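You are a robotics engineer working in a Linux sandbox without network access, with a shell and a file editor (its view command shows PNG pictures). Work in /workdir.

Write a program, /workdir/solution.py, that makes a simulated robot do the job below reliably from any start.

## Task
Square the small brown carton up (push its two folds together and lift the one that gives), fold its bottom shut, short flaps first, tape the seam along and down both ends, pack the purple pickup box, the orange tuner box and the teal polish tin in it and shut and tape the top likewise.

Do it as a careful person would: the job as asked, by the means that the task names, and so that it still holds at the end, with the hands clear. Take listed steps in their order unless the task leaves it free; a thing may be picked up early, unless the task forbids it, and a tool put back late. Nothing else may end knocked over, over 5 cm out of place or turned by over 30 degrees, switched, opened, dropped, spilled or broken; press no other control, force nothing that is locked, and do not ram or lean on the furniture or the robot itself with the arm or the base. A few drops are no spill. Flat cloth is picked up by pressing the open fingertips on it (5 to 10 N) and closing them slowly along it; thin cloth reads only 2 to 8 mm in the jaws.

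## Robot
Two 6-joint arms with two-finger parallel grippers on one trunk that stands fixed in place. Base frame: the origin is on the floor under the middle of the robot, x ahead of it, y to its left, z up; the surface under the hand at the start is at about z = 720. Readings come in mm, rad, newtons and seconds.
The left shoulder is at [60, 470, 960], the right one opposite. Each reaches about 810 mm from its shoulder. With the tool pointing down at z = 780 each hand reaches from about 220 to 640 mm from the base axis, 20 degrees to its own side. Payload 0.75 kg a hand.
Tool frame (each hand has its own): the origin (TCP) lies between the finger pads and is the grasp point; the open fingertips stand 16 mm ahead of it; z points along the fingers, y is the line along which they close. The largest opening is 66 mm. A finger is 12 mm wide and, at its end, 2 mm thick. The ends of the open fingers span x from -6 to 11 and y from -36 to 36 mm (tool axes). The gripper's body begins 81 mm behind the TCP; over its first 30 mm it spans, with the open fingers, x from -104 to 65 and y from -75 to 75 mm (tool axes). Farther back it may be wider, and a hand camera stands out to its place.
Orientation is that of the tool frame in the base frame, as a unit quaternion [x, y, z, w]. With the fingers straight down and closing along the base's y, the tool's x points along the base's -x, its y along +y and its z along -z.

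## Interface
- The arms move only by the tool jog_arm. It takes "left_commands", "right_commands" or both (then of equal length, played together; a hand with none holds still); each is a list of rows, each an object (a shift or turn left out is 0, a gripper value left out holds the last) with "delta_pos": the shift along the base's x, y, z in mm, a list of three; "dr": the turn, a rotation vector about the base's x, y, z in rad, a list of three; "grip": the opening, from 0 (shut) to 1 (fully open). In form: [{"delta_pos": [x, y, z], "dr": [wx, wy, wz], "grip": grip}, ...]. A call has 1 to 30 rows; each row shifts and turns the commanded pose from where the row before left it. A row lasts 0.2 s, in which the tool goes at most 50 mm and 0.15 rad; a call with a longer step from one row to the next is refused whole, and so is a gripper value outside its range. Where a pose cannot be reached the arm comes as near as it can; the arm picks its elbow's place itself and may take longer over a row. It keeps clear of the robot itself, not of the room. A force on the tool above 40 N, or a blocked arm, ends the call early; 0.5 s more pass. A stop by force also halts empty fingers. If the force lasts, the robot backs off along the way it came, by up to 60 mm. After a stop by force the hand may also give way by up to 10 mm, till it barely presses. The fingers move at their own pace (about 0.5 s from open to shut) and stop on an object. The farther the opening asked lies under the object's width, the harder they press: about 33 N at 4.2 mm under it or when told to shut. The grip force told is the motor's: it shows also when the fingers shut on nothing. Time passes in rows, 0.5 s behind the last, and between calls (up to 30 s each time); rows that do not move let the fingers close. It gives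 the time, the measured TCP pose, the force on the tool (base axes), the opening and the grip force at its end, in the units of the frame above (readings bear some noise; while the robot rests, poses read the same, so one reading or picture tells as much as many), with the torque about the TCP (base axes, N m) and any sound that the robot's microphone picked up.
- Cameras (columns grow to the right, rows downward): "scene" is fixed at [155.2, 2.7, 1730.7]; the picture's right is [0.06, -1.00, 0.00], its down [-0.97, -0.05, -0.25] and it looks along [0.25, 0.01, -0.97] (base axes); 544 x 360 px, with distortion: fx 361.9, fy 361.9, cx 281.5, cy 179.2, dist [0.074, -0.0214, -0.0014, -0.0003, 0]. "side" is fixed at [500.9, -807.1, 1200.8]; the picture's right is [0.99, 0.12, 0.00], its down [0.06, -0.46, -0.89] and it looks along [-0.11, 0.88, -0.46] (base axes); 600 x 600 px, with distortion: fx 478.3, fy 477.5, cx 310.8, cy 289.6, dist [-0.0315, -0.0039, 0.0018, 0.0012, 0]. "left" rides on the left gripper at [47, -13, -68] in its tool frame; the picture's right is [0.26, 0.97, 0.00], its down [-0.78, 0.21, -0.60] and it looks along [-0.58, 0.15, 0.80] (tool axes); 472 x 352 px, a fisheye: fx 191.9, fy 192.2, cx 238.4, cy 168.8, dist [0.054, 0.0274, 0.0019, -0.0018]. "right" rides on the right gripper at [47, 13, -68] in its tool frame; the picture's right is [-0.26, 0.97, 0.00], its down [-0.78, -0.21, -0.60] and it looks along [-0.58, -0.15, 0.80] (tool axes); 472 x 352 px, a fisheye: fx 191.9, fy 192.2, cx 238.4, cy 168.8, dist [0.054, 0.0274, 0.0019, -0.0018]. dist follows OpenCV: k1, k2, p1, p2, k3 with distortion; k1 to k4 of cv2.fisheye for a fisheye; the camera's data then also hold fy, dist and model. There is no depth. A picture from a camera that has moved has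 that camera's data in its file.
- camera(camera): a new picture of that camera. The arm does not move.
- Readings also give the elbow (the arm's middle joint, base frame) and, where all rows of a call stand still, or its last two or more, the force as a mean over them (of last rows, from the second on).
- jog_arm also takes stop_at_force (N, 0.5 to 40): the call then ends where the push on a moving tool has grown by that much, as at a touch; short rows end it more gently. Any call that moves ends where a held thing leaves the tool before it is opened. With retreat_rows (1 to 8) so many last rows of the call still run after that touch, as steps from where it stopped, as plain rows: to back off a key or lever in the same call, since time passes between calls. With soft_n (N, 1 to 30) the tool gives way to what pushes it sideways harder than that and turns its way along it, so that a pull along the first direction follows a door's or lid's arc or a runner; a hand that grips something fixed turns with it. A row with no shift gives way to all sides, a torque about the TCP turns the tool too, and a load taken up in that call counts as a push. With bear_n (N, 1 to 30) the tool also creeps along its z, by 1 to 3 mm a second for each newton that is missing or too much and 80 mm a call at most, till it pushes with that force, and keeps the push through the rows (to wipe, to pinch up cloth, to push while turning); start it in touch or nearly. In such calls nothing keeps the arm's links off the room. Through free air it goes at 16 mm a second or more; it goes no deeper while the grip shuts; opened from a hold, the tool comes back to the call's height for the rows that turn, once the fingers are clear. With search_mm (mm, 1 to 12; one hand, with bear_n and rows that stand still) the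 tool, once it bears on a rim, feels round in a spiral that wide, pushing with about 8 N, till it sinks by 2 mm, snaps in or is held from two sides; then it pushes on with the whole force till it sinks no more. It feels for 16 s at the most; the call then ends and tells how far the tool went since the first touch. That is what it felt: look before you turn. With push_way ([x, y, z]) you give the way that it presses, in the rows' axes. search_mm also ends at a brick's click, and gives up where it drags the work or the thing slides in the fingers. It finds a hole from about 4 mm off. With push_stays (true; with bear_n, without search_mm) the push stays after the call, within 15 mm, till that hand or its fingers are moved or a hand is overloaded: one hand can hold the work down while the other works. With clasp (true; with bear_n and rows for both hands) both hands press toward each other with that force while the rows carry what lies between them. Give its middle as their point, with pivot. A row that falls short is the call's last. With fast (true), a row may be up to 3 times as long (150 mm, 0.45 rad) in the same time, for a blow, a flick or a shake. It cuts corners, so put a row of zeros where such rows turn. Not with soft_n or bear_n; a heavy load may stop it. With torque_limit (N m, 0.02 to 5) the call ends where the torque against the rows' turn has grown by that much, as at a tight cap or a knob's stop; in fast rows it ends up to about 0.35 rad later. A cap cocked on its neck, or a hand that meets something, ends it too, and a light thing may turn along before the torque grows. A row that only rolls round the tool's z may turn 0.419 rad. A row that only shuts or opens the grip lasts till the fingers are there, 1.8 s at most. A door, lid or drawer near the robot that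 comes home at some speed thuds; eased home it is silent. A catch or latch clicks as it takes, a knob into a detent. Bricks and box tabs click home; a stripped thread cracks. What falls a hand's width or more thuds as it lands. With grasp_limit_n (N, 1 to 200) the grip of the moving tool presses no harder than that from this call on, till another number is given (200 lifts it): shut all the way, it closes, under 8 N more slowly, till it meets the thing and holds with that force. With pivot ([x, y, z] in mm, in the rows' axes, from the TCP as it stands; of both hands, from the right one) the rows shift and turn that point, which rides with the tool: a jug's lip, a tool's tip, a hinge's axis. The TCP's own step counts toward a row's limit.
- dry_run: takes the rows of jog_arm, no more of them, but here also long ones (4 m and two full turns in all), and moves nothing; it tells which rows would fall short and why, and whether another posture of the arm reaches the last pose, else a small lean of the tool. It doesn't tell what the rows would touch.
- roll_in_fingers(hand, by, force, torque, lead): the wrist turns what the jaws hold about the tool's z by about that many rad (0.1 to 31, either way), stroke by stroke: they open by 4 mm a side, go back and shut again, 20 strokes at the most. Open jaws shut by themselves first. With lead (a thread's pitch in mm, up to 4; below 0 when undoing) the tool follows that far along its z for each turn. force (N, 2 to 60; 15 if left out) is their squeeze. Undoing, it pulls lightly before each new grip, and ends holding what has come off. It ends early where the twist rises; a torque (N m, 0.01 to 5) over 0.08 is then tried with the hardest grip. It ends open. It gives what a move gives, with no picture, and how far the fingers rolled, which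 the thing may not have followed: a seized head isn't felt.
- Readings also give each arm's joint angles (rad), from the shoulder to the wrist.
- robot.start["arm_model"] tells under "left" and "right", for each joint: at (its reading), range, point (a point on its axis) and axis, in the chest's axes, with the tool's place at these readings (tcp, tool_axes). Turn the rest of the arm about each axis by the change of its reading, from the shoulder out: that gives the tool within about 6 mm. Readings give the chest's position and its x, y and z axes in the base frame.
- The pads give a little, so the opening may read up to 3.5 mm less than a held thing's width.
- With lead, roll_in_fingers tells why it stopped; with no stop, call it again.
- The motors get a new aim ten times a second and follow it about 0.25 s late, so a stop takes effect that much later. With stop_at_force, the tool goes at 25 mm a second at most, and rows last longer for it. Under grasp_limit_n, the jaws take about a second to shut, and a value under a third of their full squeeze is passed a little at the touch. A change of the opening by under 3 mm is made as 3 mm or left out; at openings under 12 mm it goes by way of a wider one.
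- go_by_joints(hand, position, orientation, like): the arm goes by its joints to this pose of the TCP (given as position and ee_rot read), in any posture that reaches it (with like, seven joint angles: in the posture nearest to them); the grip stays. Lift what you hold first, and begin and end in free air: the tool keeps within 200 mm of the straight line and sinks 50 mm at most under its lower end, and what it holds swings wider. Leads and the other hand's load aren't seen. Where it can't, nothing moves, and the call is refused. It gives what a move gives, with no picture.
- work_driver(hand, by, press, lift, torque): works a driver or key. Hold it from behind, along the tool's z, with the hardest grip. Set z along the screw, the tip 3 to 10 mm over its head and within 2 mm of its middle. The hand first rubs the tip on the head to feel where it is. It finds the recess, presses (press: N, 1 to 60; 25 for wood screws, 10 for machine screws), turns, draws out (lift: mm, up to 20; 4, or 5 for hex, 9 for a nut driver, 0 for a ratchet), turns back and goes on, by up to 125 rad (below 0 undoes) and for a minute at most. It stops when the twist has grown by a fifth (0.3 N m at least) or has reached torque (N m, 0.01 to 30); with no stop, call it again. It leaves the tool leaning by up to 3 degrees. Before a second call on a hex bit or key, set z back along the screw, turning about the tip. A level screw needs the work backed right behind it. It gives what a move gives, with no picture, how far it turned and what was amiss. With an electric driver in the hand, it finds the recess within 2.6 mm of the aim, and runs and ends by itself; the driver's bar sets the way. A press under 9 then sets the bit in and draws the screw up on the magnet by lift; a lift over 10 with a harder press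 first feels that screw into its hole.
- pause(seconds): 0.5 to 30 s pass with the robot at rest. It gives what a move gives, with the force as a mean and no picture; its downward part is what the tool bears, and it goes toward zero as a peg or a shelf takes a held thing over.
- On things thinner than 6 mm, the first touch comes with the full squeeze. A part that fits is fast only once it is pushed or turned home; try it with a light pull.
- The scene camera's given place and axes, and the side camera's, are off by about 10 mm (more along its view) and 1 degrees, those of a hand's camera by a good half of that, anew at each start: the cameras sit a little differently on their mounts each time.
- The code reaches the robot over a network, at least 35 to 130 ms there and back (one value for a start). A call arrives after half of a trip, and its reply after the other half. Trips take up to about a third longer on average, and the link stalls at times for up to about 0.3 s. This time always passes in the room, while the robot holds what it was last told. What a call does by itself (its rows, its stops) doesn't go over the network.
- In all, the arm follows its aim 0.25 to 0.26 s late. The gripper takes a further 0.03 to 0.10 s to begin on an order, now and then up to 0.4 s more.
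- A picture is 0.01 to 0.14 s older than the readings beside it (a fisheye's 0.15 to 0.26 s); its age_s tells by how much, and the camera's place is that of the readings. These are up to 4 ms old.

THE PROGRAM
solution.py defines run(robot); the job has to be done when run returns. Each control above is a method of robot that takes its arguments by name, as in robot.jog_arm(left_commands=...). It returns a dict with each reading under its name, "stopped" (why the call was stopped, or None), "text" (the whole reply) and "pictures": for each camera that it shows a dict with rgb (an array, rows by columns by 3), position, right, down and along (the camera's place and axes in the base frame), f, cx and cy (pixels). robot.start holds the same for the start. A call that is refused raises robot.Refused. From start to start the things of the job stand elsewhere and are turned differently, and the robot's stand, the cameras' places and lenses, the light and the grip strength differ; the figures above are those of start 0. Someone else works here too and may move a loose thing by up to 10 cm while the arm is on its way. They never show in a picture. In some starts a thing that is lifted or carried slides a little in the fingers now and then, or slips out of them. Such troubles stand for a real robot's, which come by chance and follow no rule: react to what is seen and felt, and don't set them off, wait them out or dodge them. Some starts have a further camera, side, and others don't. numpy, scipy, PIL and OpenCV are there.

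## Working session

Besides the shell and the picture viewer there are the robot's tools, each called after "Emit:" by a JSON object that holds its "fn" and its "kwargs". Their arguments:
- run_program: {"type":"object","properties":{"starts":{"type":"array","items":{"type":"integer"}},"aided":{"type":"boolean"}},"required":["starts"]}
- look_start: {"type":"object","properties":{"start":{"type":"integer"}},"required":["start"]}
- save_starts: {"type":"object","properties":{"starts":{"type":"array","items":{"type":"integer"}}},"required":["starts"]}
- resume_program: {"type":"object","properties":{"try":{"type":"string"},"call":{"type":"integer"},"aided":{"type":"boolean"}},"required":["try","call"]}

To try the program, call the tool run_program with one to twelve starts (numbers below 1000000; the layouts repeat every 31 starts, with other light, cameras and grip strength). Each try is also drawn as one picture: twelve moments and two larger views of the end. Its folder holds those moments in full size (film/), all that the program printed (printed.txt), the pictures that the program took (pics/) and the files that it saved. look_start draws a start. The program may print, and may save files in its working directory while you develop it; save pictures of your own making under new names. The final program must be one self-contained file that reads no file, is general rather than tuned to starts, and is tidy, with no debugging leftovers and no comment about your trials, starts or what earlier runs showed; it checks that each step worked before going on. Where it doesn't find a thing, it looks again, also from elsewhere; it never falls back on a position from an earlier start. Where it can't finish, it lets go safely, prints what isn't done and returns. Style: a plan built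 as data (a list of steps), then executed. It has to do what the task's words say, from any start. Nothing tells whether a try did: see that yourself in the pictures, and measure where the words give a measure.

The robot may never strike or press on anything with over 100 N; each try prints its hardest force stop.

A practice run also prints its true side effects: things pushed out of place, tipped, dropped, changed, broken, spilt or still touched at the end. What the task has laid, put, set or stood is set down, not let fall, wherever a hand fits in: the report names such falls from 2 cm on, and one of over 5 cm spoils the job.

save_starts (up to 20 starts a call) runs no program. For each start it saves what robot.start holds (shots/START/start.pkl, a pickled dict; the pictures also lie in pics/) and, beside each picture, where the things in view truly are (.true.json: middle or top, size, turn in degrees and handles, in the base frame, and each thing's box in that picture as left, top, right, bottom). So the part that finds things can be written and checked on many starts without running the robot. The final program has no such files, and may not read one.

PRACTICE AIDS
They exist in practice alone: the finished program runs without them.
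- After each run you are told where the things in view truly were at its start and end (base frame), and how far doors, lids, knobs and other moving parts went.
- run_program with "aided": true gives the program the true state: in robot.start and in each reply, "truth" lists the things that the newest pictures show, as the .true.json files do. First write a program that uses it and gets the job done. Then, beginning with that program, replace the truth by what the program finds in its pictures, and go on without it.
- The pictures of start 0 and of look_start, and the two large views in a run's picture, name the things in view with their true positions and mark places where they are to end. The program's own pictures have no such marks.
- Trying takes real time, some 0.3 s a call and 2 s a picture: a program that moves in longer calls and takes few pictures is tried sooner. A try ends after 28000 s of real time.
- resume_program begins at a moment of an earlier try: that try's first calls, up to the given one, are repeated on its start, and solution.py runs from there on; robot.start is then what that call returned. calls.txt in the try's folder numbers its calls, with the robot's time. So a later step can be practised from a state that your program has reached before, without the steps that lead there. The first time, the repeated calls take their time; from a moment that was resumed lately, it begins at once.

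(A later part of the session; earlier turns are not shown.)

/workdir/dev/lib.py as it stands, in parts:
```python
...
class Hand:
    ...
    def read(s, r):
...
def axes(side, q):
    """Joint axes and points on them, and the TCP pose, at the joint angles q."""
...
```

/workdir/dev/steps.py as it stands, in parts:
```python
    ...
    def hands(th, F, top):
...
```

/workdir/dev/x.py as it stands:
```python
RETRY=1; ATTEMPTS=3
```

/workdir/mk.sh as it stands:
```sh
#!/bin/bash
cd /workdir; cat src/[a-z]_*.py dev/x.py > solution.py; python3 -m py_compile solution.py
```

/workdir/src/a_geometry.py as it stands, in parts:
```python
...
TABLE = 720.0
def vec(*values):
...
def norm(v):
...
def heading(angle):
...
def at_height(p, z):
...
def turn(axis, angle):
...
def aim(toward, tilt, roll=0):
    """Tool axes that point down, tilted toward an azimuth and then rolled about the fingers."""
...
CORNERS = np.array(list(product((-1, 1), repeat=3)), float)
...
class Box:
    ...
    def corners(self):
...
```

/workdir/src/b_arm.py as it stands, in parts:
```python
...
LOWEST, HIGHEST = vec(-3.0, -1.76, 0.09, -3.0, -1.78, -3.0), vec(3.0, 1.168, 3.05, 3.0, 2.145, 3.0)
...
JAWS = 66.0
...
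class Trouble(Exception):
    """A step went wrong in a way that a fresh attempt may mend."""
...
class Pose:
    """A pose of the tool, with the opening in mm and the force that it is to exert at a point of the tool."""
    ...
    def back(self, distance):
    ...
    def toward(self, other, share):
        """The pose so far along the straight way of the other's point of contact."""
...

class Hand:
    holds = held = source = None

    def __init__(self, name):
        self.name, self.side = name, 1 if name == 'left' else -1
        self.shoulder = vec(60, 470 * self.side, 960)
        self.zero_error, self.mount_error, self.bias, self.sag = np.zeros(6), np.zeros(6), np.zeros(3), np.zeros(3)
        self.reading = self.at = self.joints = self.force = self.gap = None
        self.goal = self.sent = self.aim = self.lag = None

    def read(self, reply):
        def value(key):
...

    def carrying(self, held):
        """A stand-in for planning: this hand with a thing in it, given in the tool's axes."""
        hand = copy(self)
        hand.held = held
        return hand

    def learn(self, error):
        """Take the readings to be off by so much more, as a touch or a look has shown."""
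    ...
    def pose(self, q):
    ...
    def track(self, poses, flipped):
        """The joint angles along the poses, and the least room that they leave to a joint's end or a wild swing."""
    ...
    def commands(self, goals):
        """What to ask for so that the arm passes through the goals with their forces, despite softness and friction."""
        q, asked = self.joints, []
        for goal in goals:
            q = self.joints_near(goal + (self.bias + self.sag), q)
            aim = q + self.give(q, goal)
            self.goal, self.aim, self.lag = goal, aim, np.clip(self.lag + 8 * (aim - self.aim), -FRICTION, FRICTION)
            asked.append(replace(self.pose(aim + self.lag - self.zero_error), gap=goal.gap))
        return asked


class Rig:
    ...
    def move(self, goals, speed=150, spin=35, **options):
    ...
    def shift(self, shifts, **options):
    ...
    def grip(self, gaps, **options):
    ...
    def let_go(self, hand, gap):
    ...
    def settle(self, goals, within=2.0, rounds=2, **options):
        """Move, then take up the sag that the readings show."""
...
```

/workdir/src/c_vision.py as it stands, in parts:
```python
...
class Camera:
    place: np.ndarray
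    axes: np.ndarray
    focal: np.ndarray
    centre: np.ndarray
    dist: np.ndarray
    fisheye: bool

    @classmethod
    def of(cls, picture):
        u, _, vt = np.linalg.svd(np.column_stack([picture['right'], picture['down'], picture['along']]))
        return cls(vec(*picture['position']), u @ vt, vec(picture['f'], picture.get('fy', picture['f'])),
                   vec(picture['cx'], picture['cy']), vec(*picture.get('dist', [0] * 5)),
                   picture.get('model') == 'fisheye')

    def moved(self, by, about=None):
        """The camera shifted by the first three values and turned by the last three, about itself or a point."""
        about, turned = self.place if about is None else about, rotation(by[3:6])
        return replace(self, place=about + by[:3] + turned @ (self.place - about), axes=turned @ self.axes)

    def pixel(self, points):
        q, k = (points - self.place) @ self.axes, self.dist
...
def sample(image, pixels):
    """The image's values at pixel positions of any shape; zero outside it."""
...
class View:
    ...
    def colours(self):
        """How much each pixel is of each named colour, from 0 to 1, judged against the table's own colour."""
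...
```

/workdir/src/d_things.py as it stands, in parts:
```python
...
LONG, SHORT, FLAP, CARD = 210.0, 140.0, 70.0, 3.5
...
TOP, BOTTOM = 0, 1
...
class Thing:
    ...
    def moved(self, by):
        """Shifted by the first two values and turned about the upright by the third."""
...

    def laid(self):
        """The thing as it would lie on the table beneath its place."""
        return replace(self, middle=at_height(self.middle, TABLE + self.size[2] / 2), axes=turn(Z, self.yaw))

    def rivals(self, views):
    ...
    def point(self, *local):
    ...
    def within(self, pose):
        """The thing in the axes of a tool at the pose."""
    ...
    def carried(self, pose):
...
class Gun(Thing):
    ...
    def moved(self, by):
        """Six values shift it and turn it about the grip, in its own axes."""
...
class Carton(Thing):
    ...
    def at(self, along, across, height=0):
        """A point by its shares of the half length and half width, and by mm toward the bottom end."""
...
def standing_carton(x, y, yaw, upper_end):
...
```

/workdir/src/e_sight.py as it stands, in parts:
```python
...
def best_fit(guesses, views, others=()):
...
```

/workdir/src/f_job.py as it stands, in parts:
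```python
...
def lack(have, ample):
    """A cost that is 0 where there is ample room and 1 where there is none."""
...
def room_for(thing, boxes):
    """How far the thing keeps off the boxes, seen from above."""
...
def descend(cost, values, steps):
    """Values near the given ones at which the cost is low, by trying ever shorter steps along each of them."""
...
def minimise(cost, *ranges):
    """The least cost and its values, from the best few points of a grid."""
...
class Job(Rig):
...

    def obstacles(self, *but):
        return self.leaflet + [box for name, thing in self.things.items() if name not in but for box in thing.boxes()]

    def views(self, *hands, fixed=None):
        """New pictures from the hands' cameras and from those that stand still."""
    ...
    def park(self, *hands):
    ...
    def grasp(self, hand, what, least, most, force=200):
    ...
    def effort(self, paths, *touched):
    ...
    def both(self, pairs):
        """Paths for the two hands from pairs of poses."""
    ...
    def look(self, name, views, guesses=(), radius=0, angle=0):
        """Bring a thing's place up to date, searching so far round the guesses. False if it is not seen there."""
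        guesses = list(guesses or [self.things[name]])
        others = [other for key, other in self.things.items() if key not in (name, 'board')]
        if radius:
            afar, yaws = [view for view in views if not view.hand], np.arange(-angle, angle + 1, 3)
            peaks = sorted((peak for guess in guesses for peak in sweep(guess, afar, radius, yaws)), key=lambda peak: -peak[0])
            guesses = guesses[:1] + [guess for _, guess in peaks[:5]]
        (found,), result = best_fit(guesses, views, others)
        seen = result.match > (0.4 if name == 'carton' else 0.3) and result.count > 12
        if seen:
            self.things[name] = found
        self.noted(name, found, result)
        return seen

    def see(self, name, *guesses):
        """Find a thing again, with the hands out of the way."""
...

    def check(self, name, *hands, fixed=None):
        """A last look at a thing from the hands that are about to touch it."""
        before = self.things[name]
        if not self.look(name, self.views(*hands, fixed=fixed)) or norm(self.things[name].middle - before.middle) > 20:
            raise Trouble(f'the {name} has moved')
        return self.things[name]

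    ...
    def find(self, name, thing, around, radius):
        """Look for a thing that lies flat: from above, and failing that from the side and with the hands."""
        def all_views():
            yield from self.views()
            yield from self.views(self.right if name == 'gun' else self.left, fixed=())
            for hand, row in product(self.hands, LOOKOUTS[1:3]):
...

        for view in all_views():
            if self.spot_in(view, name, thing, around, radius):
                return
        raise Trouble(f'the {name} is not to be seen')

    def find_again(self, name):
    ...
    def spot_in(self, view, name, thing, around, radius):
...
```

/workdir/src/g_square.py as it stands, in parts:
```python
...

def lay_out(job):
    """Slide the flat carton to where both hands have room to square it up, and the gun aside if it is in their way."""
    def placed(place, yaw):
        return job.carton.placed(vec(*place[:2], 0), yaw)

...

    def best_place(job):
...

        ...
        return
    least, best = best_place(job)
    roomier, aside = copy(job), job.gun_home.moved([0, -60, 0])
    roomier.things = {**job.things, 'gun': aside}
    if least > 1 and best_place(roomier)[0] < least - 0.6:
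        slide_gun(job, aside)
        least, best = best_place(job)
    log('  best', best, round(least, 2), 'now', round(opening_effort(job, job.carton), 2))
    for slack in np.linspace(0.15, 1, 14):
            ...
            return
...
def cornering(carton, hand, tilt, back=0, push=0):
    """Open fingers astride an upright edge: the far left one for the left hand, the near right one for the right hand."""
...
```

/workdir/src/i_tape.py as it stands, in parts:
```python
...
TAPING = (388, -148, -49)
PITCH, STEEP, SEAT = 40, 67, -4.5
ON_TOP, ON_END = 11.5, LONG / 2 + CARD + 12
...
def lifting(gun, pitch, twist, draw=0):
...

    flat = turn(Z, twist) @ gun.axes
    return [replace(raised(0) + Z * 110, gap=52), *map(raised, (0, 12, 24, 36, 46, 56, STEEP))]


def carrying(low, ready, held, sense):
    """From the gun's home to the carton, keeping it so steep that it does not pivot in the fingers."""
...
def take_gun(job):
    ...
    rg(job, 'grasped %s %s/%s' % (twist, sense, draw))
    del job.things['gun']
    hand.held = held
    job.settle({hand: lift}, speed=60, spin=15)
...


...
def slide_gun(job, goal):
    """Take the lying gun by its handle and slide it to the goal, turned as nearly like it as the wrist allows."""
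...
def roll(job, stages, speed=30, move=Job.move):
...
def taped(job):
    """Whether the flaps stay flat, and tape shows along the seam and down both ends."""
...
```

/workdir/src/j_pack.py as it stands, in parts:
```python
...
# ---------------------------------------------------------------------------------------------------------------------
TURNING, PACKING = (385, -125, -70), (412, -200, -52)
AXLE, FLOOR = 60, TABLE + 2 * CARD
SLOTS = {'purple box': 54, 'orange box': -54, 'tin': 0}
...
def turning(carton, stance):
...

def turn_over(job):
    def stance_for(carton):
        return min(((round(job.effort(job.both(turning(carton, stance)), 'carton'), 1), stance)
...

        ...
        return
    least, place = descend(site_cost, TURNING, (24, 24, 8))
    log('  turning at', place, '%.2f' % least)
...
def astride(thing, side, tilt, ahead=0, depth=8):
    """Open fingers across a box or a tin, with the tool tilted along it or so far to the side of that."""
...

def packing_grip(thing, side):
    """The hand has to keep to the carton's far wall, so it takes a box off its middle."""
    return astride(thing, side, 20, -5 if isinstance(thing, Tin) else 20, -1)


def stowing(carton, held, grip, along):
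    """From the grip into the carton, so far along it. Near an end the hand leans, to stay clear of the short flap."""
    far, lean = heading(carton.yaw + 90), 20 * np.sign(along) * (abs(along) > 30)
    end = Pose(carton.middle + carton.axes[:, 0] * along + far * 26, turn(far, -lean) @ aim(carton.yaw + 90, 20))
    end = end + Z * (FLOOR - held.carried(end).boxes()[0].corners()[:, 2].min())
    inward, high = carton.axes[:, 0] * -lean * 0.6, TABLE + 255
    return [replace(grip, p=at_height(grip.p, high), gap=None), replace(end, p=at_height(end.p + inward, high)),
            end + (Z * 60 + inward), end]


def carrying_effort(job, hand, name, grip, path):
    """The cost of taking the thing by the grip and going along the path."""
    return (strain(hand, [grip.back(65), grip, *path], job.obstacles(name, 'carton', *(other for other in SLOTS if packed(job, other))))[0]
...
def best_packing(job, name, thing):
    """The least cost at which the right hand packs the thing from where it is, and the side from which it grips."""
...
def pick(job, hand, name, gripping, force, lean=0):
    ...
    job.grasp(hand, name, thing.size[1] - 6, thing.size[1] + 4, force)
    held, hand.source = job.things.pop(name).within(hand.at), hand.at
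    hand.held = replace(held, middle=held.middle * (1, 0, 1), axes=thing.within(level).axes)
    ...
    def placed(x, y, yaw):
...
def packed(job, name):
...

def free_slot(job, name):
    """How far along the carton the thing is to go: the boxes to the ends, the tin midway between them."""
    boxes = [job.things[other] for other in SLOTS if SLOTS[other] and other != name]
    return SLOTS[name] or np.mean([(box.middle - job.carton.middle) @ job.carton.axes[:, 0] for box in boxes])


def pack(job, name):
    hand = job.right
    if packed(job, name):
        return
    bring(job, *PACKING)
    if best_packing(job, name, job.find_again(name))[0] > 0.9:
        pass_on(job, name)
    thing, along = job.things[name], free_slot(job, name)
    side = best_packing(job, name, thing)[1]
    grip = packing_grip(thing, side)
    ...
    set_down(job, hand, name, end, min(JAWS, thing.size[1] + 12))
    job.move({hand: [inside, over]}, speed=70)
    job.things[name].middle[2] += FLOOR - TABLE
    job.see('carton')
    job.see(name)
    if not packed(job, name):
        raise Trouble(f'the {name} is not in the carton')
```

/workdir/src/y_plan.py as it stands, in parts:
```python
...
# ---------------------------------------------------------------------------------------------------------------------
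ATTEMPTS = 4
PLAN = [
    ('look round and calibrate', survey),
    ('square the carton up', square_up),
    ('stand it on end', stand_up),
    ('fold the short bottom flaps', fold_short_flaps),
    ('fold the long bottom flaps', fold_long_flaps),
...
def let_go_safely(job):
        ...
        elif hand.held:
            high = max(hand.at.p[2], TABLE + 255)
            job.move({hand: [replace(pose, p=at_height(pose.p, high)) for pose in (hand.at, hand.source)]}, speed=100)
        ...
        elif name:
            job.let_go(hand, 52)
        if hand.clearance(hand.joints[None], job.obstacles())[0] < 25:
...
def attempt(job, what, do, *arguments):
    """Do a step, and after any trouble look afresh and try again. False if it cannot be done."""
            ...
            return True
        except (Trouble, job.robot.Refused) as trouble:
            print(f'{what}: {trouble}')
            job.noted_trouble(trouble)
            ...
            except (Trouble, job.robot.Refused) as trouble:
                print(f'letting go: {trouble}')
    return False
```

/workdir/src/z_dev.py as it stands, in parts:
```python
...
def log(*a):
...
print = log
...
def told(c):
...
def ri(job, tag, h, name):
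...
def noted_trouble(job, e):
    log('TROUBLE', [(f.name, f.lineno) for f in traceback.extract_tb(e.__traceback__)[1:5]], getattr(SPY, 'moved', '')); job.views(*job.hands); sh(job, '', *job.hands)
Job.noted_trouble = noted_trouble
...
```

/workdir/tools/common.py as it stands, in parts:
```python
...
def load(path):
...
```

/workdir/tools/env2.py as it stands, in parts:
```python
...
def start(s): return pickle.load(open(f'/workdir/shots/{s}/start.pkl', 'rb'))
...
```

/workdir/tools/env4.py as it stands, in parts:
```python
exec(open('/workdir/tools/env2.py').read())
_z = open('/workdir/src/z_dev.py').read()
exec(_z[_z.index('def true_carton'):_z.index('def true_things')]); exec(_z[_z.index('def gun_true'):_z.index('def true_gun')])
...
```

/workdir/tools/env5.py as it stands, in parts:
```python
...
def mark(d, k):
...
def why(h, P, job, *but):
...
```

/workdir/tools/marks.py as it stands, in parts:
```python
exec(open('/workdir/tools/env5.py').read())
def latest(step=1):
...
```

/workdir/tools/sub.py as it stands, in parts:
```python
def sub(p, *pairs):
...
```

```bash
cd /workdir; python3 - <<'E'
import pickle,glob
f=sorted(glob.glob('shots/*/start.pkl'))[0]; s=pickle.load(open(f,'rb'))
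print(s['arm_model']['left']['range'], s['arm_model']['right']['range'])
E
cat tools/marks.py | head -20
cat > /tmp/t1.py <<'E'
exec(open('/workdir/tools/env5.py').read()); exec(open('/workdir/tools/marks.py').read())
for k, job in sorted(latest().items()):
    job = job if isinstance(job, Job) else job[-1]
    g = job.things['gun']
    if g.middle[1] < -430: continue
    def site_cost(place):
        carton = standing_carton(*place, BOTTOM)
        return (job.effort(job.both(turning(carton, (-15, 54))), 'carton') + lack(room_for(carton, job.obstacles('carton')), 36)
                + job.effort({hand: [cornering(carton, hand, 52, 45)] for hand in job.hands}, 'carton')
                + norm(np.subtract(place, TURNING) / (400, 400, 100)))
    o=[]
    for d in (0,-60,-90):
        job.things['gun'] = g.moved([0,d,0]); c,p = descend(site_cost, TURNING, (24, 24, 8)); o.append('%.2f %s' % (c, p))
    print(k, g.middle[:2].round(), round(g.yaw), *o)
E
python3 /tmp/t1.py
```

```text
[[-3.05433, 3.05433], [-1.81514, 1.22173], [0.0, 0.0], [0.03491, 3.10669], [-3.05433, 3.05433], [-1.8326, 2.19911], [-3.05433, 3.05433]] [[-3.05433, 3.05433], [-1.81514, 1.22173], [0.0, 0.0], [0.03491, 3.10669], [-3.05433, 3.05433], [-1.8326, 2.19911], [-3.05433, 3.05433]]
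exec(open('/workdir/tools/env5.py').read())
def latest(step=1):
    out = {}
    for D in sorted(_g.glob('/workdir/runs/*/marks.pkl')):
        d = D.split('/')[-2]
        if int(d[:3]) < 66 or not _g.glob('/workdir/runs/%s/s001*' % d): continue
        try: out[int(d.split('start')[1]) % 31] = (d, mark(d, step))
        except Exception as e: pass
    return dict(sorted(out.items()))
4 [ 427. -343.] 1 2.39 [ 337. -161.  -70.] 4.43 [ 385. -125.  -70.] 0.36 [355. -17. -66.]
6 [ 387. -370.] 4 1.24 [373. -47. -64.] 0.32 [409. -53. -70.] 0.23 [373. -95. -64.]
7 [ 388. -392.] -10 0.40 [379. -17. -66.] 0.25 [ 391. -101.  -64.] 0.10 [ 385. -101.  -66.]
16 [ 382. -394.] 11 1.18 [367. -65. -64.] 0.24 [409. -71. -70.] 0.16 [ 409. -101.  -70.]
```

```bash
cd /workdir; ls shots | tr '\n' ' '; python3 - <<'E'
import cv2, numpy as np, glob, pickle
ims=[]
for k in (4,6,7,16,19,21):
    f=[f for f in glob.glob('/workdir/shots/*/start.pkl') if int(f.split('/')[-2])%31==k][0]
    ims.append(pickle.load(open(f,'rb'))['pictures']['scene']['rgb'])
cv2.imwrite('/workdir/view/m.png', np.vstack([np.hstack(ims[:3]),np.hstack(ims[3:])])[...,::-1])
E
```

```text
0 1 10 11 12 13 14 15 16 17 18 19 2 20 21 22 23 24 25 26 27 28 29 3 30 4 5 6 7 8 9 
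```

View /workdir/view/m.png

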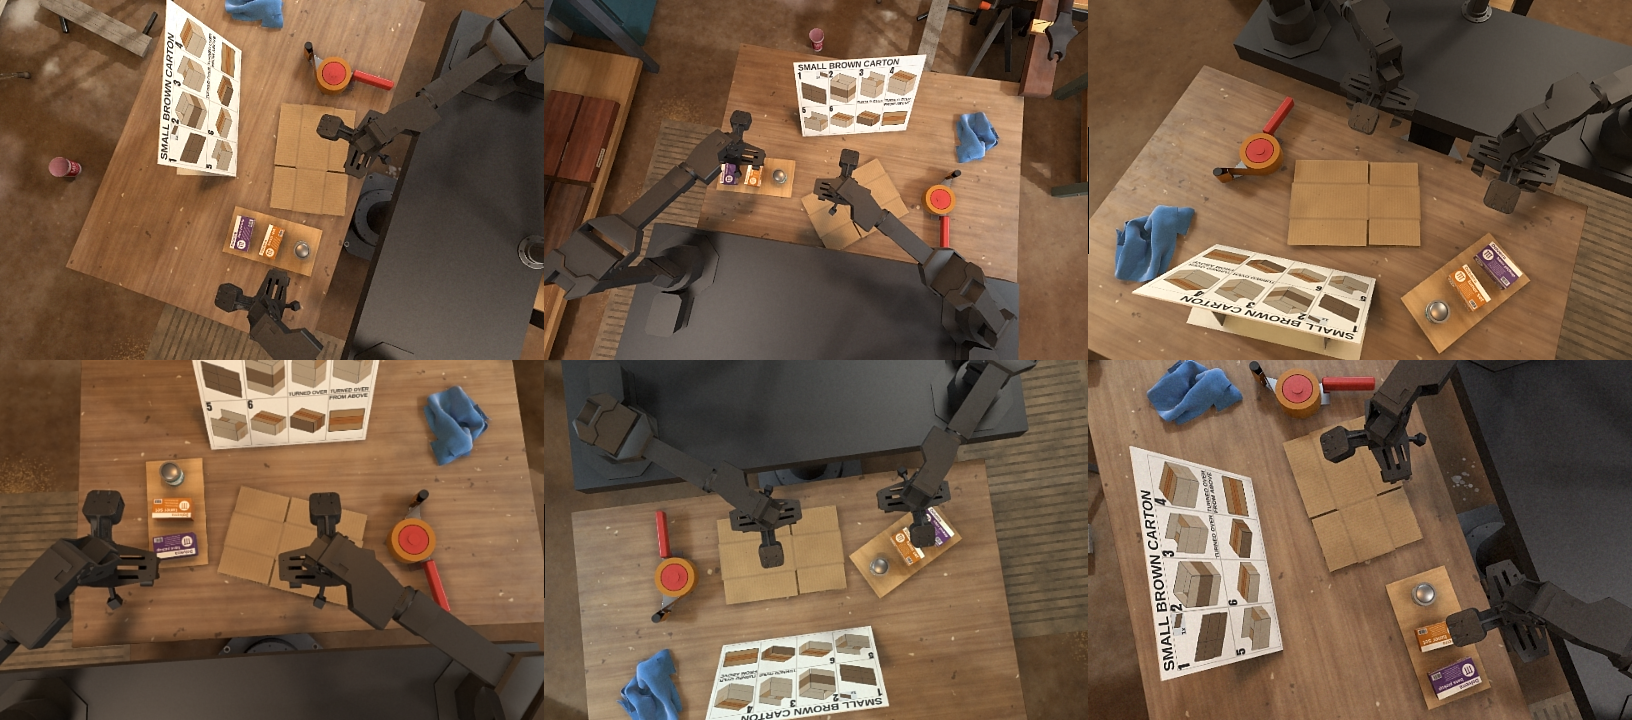

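```bash
cd /workdir; cp -r src bak_src_082 2>/dev/null; cat tools/sub.py; cat > /tmp/e1.py <<'E'
exec(open('/workdir/tools/sub.py').read())
sub('b_arm.py',
("""            asked.append(replace(self.pose(aim + self.lag - self.zero_error), gap=goal.gap))
""", """            told = aim + self.lag - self.zero_error
            asked.append(replace(self.pose(told + np.clip(told.clip(LOWEST, HIGHEST) - told, -0.06, 0.06)), gap=goal.gap))
"""),
('''    def carrying(self, held):
        """A stand-in for planning: this hand with a thing in it, given in the tool's axes."""
        hand = copy(self)
        hand.held = held
        return hand

''', ''),
("""class Hand:
    holds = held = source = None

""", "class Hand:\n"),
("""        self.goal = self.sent = self.aim = self.lag = None
""", """        self.goal = self.sent = self.aim = self.lag = None
        self.holds = self.held = self.source = None
"""))
sub('c_vision.py', ('''    @classmethod
    def of_faces(cls, faces):
        faces = np.array(faces)
        return cls(np.stack([faces, np.roll(faces, -1, 1)], 2).reshape(-1, 2, 3), faces)

''', ''))
sub('f_job.py',
('''    def obstacles(self, *but):
        return self.leaflet + [box for name, thing in self.things.items() if name not in but for box in thing.boxes()]
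''', '''    def resting(self, *but):
        """The things that no hand holds."""
        return [thing for name, thing in self.things.items() if name not in (*but, self.left.holds, self.right.holds)]

    def obstacles(self, *but):
        return self.leaflet + [box for thing in self.resting(*but) for box in thing.boxes()]
'''),
("""        others = [other for key, other in self.things.items() if key not in (name, 'board')]
""", ""),
("best_fit(guesses, views, others)", "best_fit(guesses, views, self.resting(name, 'board'))"),
("def check(self, name, *hands, fixed=None):", "def check(self, name, *hands):"),
("self.views(*hands, fixed=fixed))", "self.views(*hands))"),
('''        """Look for a thing that lies flat: from above, and failing that from the side and with the hands."""''',
 '''        """Look for a thing that lies flat: from above, failing that from the side and with the hands, and then farther round."""'''),
("""        for view in all_views():
            if self.spot_in(view, name, thing, around, radius):
                return
        raise Trouble(f'the {name} is not to be seen')
""", """        tried = []
        for view in all_views():
            if self.spot_in(view, name, thing, around, radius):
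                return
            tried.append(view)
        if not any(self.spot_in(view, name, thing, around, 2.5 * radius) for view in tried):
            raise Trouble(f'the {name} is not to be seen')
"""))
sub('g_square.py',
('''def lay_out(job):
    """Slide the flat carton to where both hands have room to square it up, and the gun aside if it is in their way."""
''', '''def with_gun_aside(job, best_place):
    """The least cost of a piece of work and its place, after sliding the gun aside if it is in the way."""
    roomier, aside, best = copy(job), job.gun_home.moved([0, -95, 0]), best_place(job)
    roomier.things = {**job.things, 'gun': aside}
    if best[0] > 1 and best_place(roomier)[0] < best[0] - 0.6:
        slide_gun(job, aside)
        return best_place(job)
    return best


def lay_out(job):
    """Slide the flat carton to where both hands have room to square it up."""
'''),
("""    least, best = best_place(job)
    roomier, aside = copy(job), job.gun_home.moved([0, -60, 0])
    roomier.things = {**job.things, 'gun': aside}
    if least > 1 and best_place(roomier)[0] < least - 0.6:
        slide_gun(job, aside)
        least, best = best_place(job)
""", """    least, best = with_gun_aside(job, best_place)
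"""))
sub('i_tape.py',
("PITCH, STEEP, SEAT = 40, 67, -4.5", "PITCH, LIFTED, SEAT = 40, 27, -4.5"),
("*map(raised, (0, 12, 24, 36, 46, 56, STEEP))]", "*map(raised, np.linspace(0, pitch + LIFTED, 7))]"),
("    del job.things['gun']\n", ""))
sub('j_pack.py',
("""    def site_cost(place):
        carton = standing_carton(*place, BOTTOM)
        return (job.effort(job.both(turning(carton, (-15, 54))), 'carton') + lack(room_for(carton, job.obstacles('carton')), 36)
                + job.effort({hand: [cornering(carton, hand, 52, 45)] for hand in job.hands}, 'carton')
                + norm(np.subtract(place, TURNING) / (400, 400, 100)))

""", ""),
("""def turn_over(job):
""", '''def turning_site(job):
    """The least cost of turning the carton over, and the place for it."""
    def cost(place):
        carton = standing_carton(*place, BOTTOM)
        return (job.effort(job.both(turning(carton, (-15, 54))), 'carton') + lack(room_for(carton, job.obstacles('carton')), 36)
                + job.effort({hand: [cornering(carton, hand, 52, 45)] for hand in job.hands}, 'carton')
                + norm(np.subtract(place, TURNING) / (400, 400, 100)))

    return minimise(cost, (385, 345), (-125, -80, -35), (-70, -54))


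def turn_over(job):
'''),
("least, place = descend(site_cost, TURNING, (24, 24, 8))", "least, place = with_gun_aside(job, turning_site)"),
('''def packing_grip(thing, side):
    """The hand has to keep to the carton's far wall, so it takes a box off its middle."""
    return astride(thing, side, 20, -5 if isinstance(thing, Tin) else 20, -1)


def stowing(carton, held, grip, along):
    """From the grip into the carton, so far along it. Near an end the hand leans, to stay clear of the short flap."""
    far, lean = heading(carton.yaw + 90), 20 * np.sign(along) * (abs(along) > 30)
    end = Pose(carton.middle + carton.axes[:, 0] * along + far * 26, turn(far, -lean) @ aim(carton.yaw + 90, 20))
    end = end + Z * (FLOOR - held.carried(end).boxes()[0].corners()[:, 2].min())
    inward, high = carton.axes[:, 0] * -lean * 0.6, TABLE + 255
    return [replace(grip, p=at_height(grip.p, high), gap=None), replace(end, p=at_height(end.p + inward, high)),
            end + (Z * 60 + inward), end]
''', '''def packing_grip(thing, side):
    """The hand has to keep to the carton's far wall, so it takes a box off its middle."""
    return astride(thing, side, STOWING_TILT, -2 if isinstance(thing, Tin) else 21, 7)


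def stowed(carton, held, along, lean=0):
    """The hand's pose with the thing on the carton's floor, so far along it and leaning so far toward that end."""
    far = heading(carton.yaw + 90)
    end = Pose(carton.middle + carton.axes[:, 0] * along + far * 28, turn(far, -lean) @ aim(carton.yaw + 90, STOWING_TILT))
    return end + Z * (FLOOR - held.carried(end).boxes()[0].corners()[:, 2].min())


def stowing(carton, held, grip, slot):
    """From the grip to the middle of the carton, where the hand has room, and a little toward the slot."""
    end = stowed(carton, held, slot / 4)
    return [replace(pose, p=at_height(pose.p, CARRYING), gap=None) for pose in (grip, end)] + [end + Z * 60, end]
'''),
("AXLE, FLOOR = 60, TABLE + 2 * CARD", "AXLE, FLOOR, CARRYING, STOWING_TILT = 60, TABLE + 2 * CARD, TABLE + 245, 25"),
("job.things.pop(name).within(hand.at)", "thing.within(hand.at)"),
('''def free_slot(job, name):
    """How far along the carton the thing is to go: the boxes to the ends, the tin midway between them."""
    boxes = [job.things[other] for other in SLOTS if SLOTS[other] and other != name]
    return SLOTS[name] or np.mean([(box.middle - job.carton.middle) @ job.carton.axes[:, 0] for box in boxes])


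''', '''def still_packed(job, name):
    """Whether the thing shows in the carton, or else is nowhere to be seen beside it."""
    if not packed(job, name):
        return False
    job.park()
    thing, (view,) = job.things[name], job.views(fixed=['scene'])
    top = thing.point(0, 0, thing.size[2] / 2) + (CORNERS[::2] * thing.size * (0.2, 0.2, 0)) @ thing.axes.T
    log('  shows', sample(view.colours[thing.colour], view.camera.pixel(top)).round(1))
    if sample(view.colours[thing.colour], view.camera.pixel(top)).mean() < 0.2:
        job.spot_in(view, name, thing.laid(), thing.middle, 300)
    return packed(job, name)


def shove_to_end(job, name):
    """Take the box anew by its upper edge and slide it to its end, leaning so as to stay clear of the short flap."""
    hand, thing, start = job.right, job.things[name], job.right.goal
    held = thing.within(hand.at + Z * 10)
    job.settle({hand: start + Z * 10}, within=1.5, speed=30)
    job.grasp(hand, name, thing.size[1] - 6, thing.size[1] + 4, 15)
    ri(job, 'again', hand, name)
    end = stowed(job.carton, held, SLOTS[name], 18 * np.sign(SLOTS[name]))
    job.move({hand: [hand.goal.toward(end, 0.5) + Z * 4, end + Z * 2]}, speed=30, spin=14)
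    ri(job, 'at end', hand, name)
    job.things[name] = held.carried(hand.at).laid(FLOOR)
    job.let_go(hand, JAWS)
    ri(job, 'open', hand, name)
    job.shift({hand: -end.R[:, 2] * 20 + Z * 12}, speed=50)


'''),
("""    if packed(job, name):
        return
    bring""", """    if still_packed(job, name):
        return
    bring"""),
("""    thing, along = job.things[name], free_slot(job, name)
""", """    thing, along = job.things[name], SLOTS[name]
"""),
("""    job.move({hand: [inside, over]}, speed=70)
    job.things[name].middle[2] += FLOOR - TABLE
    job.see('carton')
    job.see(name)
    if not packed(job, name):
""", """    job.things[name] = job.things[name].laid(FLOOR)
    if along:
        shove_to_end(job, name)
    job.move({hand: [inside, over]}, speed=70)
    job.see('carton')
    if not still_packed(job, name):
"""))
sub('d_things.py',
('''    def laid(self):
        """The thing as it would lie on the table beneath its place."""
        return replace(self, middle=at_height(self.middle, TABLE + self.size[2] / 2), axes=turn(Z, self.yaw))
''', '''    def laid(self, level=TABLE):
        """The thing as it would lie flat beneath its place."""
        return replace(self, middle=at_height(self.middle, level + self.size[2] / 2), axes=turn(Z, self.yaw))
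'''))
sub('y_plan.py', ("high = max(hand.at.p[2], TABLE + 255)", "high = max(hand.at.p[2], CARRYING)"))
E
python3 /tmp/e1.py; ./mk.sh; python3 tools/undef.py | head -20
```

```text
def sub(p, *pairs):
    p = '/workdir/src/' + p; t = open(p).read()
    for a, b in pairs:
        assert a in t, a
        t = t.replace(a, b)
    open(p, 'w').write(t)
unused local i in in_step 141
unused local self in joints_near 239
unused local pose in joints_near 239
unused local elbow in bulk 250
unused local wrist in bulk 250
unused local points in clearance 258
unused local thick in clearance 258
unused local tcp in boxes 263
unused local tool in boxes 263
unused local first in send 318
unused local within in settle 365
unused local gap in swing 415
unused local k in fit 637
unused local share in fit 637
unused local pixels in locate 675
unused local views in rivals 727
unused local eye in outline 764
unused local self in rivals 774
unused local views in rivals 774
unused local self in red_handle 805
```

```bash
cd /workdir; cat > /tmp/e2.py <<'E'
exec(open('/workdir/tools/sub.py').read())
sub('j_pack.py',
("""    hand, thing, start = job.right, job.things[name], job.right.goal
    held = thing.within(hand.at + Z * 10)
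    job.settle({hand: start + Z * 10}, within=1.5, speed=30)
""", """    hand, thing = job.right, job.things[name]
    grip = replace(hand.goal, p=at_height(hand.at.p, FLOOR + thing.size[2] + 2))
    held = thing.within(grip)
    job.settle({hand: grip}, within=1.5, speed=30)
"""),
("[hand.goal.toward(end, 0.5) + Z * 4, end + Z * 2]", "[grip.toward(end, 0.5) + Z * 4, end + Z * 2]"))
sub('y_plan.py',
("job.let_go(hand, 52)", "job.let_go(hand, min(JAWS, hand.gap + 30))"),
("ATTEMPTS = 4", "ATTEMPTS = 5"),
("        except (Trouble, job.robot.Refused) as trouble:\n            print(f'{what}: {trouble}')", "        except Exception as trouble:\n            print(f'{what}: {trouble}')"),
("            except (Trouble, job.robot.Refused) as trouble:\n                print(f'letting go", "            except Exception as trouble:\n                print(f'letting go"),
("""                print(f'letting go: {trouble}')
    return False
""", """                print(f'letting go: {trouble}')
    return False


def run(robot):
    job = Job(robot)
    for number, step in enumerate(PLAN):
        if not attempt(job, *step):
            print('Not done: ' + '; '.join(what for what, *_ in PLAN[number:]))
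            return
    print('The carton is packed, shut and taped.')
"""))
sub('z_dev.py', ("log('TROUBLE', [(f.name", "log('TROUBLE', '' if isinstance(e, Trouble) else 'CRASH ' + repr(e), [(f.name"))
E
python3 /tmp/e2.py; echo "RETRY=1; ATTEMPTS=4" > dev/x.py; ./mk.sh; python3 tools/undef.py | grep -v "unused local"; cat > /tmp/t2.py <<'E'
exec(open('/workdir/tools/env5.py').read())
for r in ('082_start39','082_start40','082_start44','082_start45','082_start49','082_start52'):
    job = mark(r, 9); o=[]
    for name in SLOTS:
        th = job.things[name].placed(vec(*( (281,-9) if name!='tin' else (295,45)),0), 52).laid()
        c, side = best_packing(job, name, th); grip = packing_grip(th, side); held = th.within(grip)
        P = stowing(job.carton, held, grip, SLOTS[name]); e = stowed(job.carton, held, SLOTS[name], 18*np.sign(SLOTS[name]))
        o.append('%.2f %s' % (c, why(job.right, [grip, *P, e], job, *SLOTS)))
    print(r, *o, sep=' | ')
E
python3 /tmp/t2.py; grep -h " spot " runs/082*/log.txt | head -20 | cut -c1-70
```

```text
undefined SPY in log 2491
undefined SPY in gauge 2548
undefined SPY in truth_of 2552
undefined SPY in sh 2560
undefined SPY in rs 2562
undefined SPY in true_gun 2575
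undefined SPY in rg 2577
undefined SPY in ri 2582
undefined SPY in noted 2586
undefined SPY in noted_trouble 2594
undefined SPY in run 2597
never used: ['RETRY', 'os', 'run']
members never used: ['persistent_id', 'persistent_load']
082_start39 | 0.92 room0.05 cl8@0/22 str0 jump0.65 q5[10 51] | 0.56 room-0.02 cl11@0/21 str0 jump0.72 q5[12 51] | 0.02 room0.40 cl22@0/21 str0 jump0.12 q5[12 54]
082_start40 | 0.92 room0.04 cl8@0/22 str0 jump0.66 q5[12 51] | 0.56 room0.09 cl11@0/21 str0 jump0.61 q5[12 51] | 0.02 room0.40 cl22@0/21 str0 jump0.11 q5[13 54]
082_start44 | 0.92 room0.06 cl8@0/22 str0 jump0.64 q5[12 51] | 0.56 room0.06 cl11@0/21 str0 jump0.64 q5[12 51] | 0.02 room0.41 cl22@0/21 str0 jump0.11 q5[13 54]
082_start45 | 0.92 room0.09 cl8@0/22 str0 jump0.61 q5[11 51] | 0.56 room0.01 cl11@0/21 str0 jump0.69 q5[12 51] | 0.02 room0.41 cl22@0/21 str0 jump0.11 q5[13 54]
082_start49 | 0.92 room0.09 cl8@0/22 str0 jump0.61 q5[11 51] | 0.56 room0.02 cl11@0/21 str0 jump0.68 q5[12 51] | 0.02 room0.41 cl22@0/21 str0 jump0.11 q5[13 54]
082_start52 | 0.92 room0.02 cl8@0/22 str0 jump0.68 q5[10 51] | 0.56 room-0.02 cl11@0/21 str0 jump0.72 q5[11 51] | 0.15 room0.41 cl15@0/21 str0 jump0.12 q5[12 54]
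524  spot [295 10 230] (0, 0, 0) 0.00 0.13
584  spot [295 10 230] (180, 0, 0) 0.00 0.11
640  spot [295 45 0] (0, 0, 0) 0.00 0.00
514  spot [295 10 230] (0, -12, 0) 0.00 0.22
578  spot [295 10 230] (180, 0, 0) 0.00 0.04
635  spot [295 45 0] (0, 0, 0) 0.00 0.00
540  spot [295 10 50] (0, 0, 0) 0.00 0.14
600  spot [295 10 50] (0, 0, 0) 0.00 0.08
657  spot [295 45 0] (320, 12, 0) 0.00 0.07
448  spot [295 10 50] (0, 0, 0) 0.00 0.14
533  spot [295 10 50] (0, 0, 0) 0.00 0.04
591  spot [295 45 0] (0, 0, 0) 0.00 0.00
644  spot [295 45 0] (160, 0, 0) 0.00 0.00
663  spot [295 45 0] (180, 0, 0) 0.00 0.00
544  spot [295 10 230] (180, -12, 0) 0.00 0.22
630  spot [295 10 230] (0, 0, 0) 0.00 0.03
690  spot [295 45 0] (0, 0, 0) 0.00 0.00
448  spot [278 -3 91] (0, 0, 0) 0.08 0.16
506  spot [278 -3 271] (0, 0, 0) 0.03 0.05
561  spot [289 10 0] (0, 0, 0) 0.39 0.00
```

```bash
cd /workdir; cat > /tmp/t2.py <<'E'
exec(open('/workdir/tools/env5.py').read())
job = mark('082_start39', 9)
for STOWING_TILT in (20, 23, 25):
  for name in SLOTS:
    for place in ((295,10,50),(310,10,50),(310,45,30), (330,0,10)):
        th = job.things[name].placed(vec(*place[:2],0), place[2]).laid()
        c, side = best_packing(job, name, th); grip = packing_grip(th, side); held = th.within(grip)
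        P = stowing(job.carton, held, grip, SLOTS[name]); e = stowed(job.carton, held, SLOTS[name], 18*np.sign(SLOTS[name]))
        q,_ = job.right.track([grip.back(65), grip, *P, e], False)
        print(STOWING_TILT, name[:3], place, '%.2f' % c, 'q4', np.degrees(q[:,3]).round(), 'q5', np.degrees(q[:,4]).round())
        if name=='tin' or STOWING_TILT != 25: break
E
python3 /tmp/t2.py
```

```text
20 pur (295, 10, 50) 0.00 q4 [ -9. -10.  -6.  -1.  -1.  -1. -46.] q5 [36. 32. 62. 52. 28. 19. 26.]
20 ora (295, 10, 50) 0.00 q4 [ -9. -10.  -6.  -2.  -4.  -5.  44.] q5 [37. 33. 62. 52. 29. 20. 23.]
20 tin (295, 10, 50) 0.01 q4 [ 5.  5.  3. -1. -2. -3. -3.] q5 [34. 29. 58. 52. 29. 20. 20.]
23 pur (295, 10, 50) 0.01 q4 [-12. -13.  -7.  -1.  -1.  -2. -54.] q5 [31. 28. 57. 48. 23. 14. 23.]
23 ora (295, 10, 50) 0.00 q4 [-12. -13.  -7.  -3.  -5.  -8.  52.] q5 [32. 28. 57. 48. 24. 15. 20.]
23 tin (295, 10, 50) 0.03 q4 [ 6.  7.  3. -2. -3. -5. -5.] q5 [28. 24. 54. 48. 25. 16. 16.]
25 pur (295, 10, 50) 0.05 q4 [-15. -16.  -8.  -1.  -2.  -3. -61.] q5 [28. 25. 54. 45. 20. 11. 21.]
25 pur (310, 10, 50) 0.00 q4 [-13. -14.  -7.  -1.  -2.  -3. -61.] q5 [29. 25. 55. 45. 20. 11. 21.]
25 pur (310, 45, 30) 0.00 q4 [-24. -25. -17.  -1.  -2.  -3. -61.] q5 [42. 39. 66. 45. 20. 11. 21.]
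25 pur (330, 0, 10) 0.00 q4 [-29. -31. -22.  -1.  -2.  -3. -61.] q5 [48. 43. 69. 45. 20. 11. 21.]
25 ora (295, 10, 50) 0.02 q4 [-15. -16.  -8.  -3.  -6. -11.  59.] q5 [29. 25. 54. 45. 21. 12. 18.]
25 ora (310, 10, 50) 0.00 q4 [-13. -14.  -7.  -3.  -6. -11.  59.] q5 [29. 26. 55. 45. 21. 12. 18.]
25 ora (310, 45, 30) 0.00 q4 [-24. -24. -17.  -3.  -6. -11.  59.] q5 [43. 39. 66. 45. 21. 12. 18.]
25 ora (330, 0, 10) 0.00 q4 [-29. -31. -22.  -3.  -6. -11.  59.] q5 [48. 43. 69. 45. 21. 12. 18.]
25 tin (295, 10, 50) 0.06 q4 [ 8.  9.  4. -2. -4. -6. -6.] q5 [25. 21. 51. 45. 22. 12. 12.]
```

```bash
cd /workdir; sed -i 's/(412, -200, -52)/(418, -195, -52)/; s/TABLE + 245, 25/TABLE + 245, 24/; s/speed=30, spin=14)\r*$/speed=30, spin=10)/' src/j_pack.py; grep -n "spin=10\|TABLE + 245\|418" src/j_pack.py; ./mk.sh; cat tools/first.sh
```

```text
6:TURNING, PACKING = (385, -125, -70), (418, -195, -52)
7:AXLE, FLOOR, CARRYING, STOWING_TILT = 60, TABLE + 2 * CARD, TABLE + 245, 24
223:    job.move({hand: [grip.toward(end, 0.5) + Z * 4, end + Z * 2]}, speed=30, spin=10)
#!/bin/bash
# for each start of the newest run (or run $1): the last step reached and the first troubles
cd /workdir; N=${1:-$(ls runs | tail -1 | cut -d_ -f1)}
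for R in runs/${N}_*; do echo "# $R: $(grep -E '^[0-9]+ == ' $R/log.txt | tail -1 | cut -c1-90)"; grep -E -m${M:-4} -B${B:-0} "TROUBLE|REFUSED|thud|Traceback|^[0-9]+ (letting|[a-z ]+: )" $R/log.txt | grep -v "^--" | cut -c1-${W:-200}; done
```

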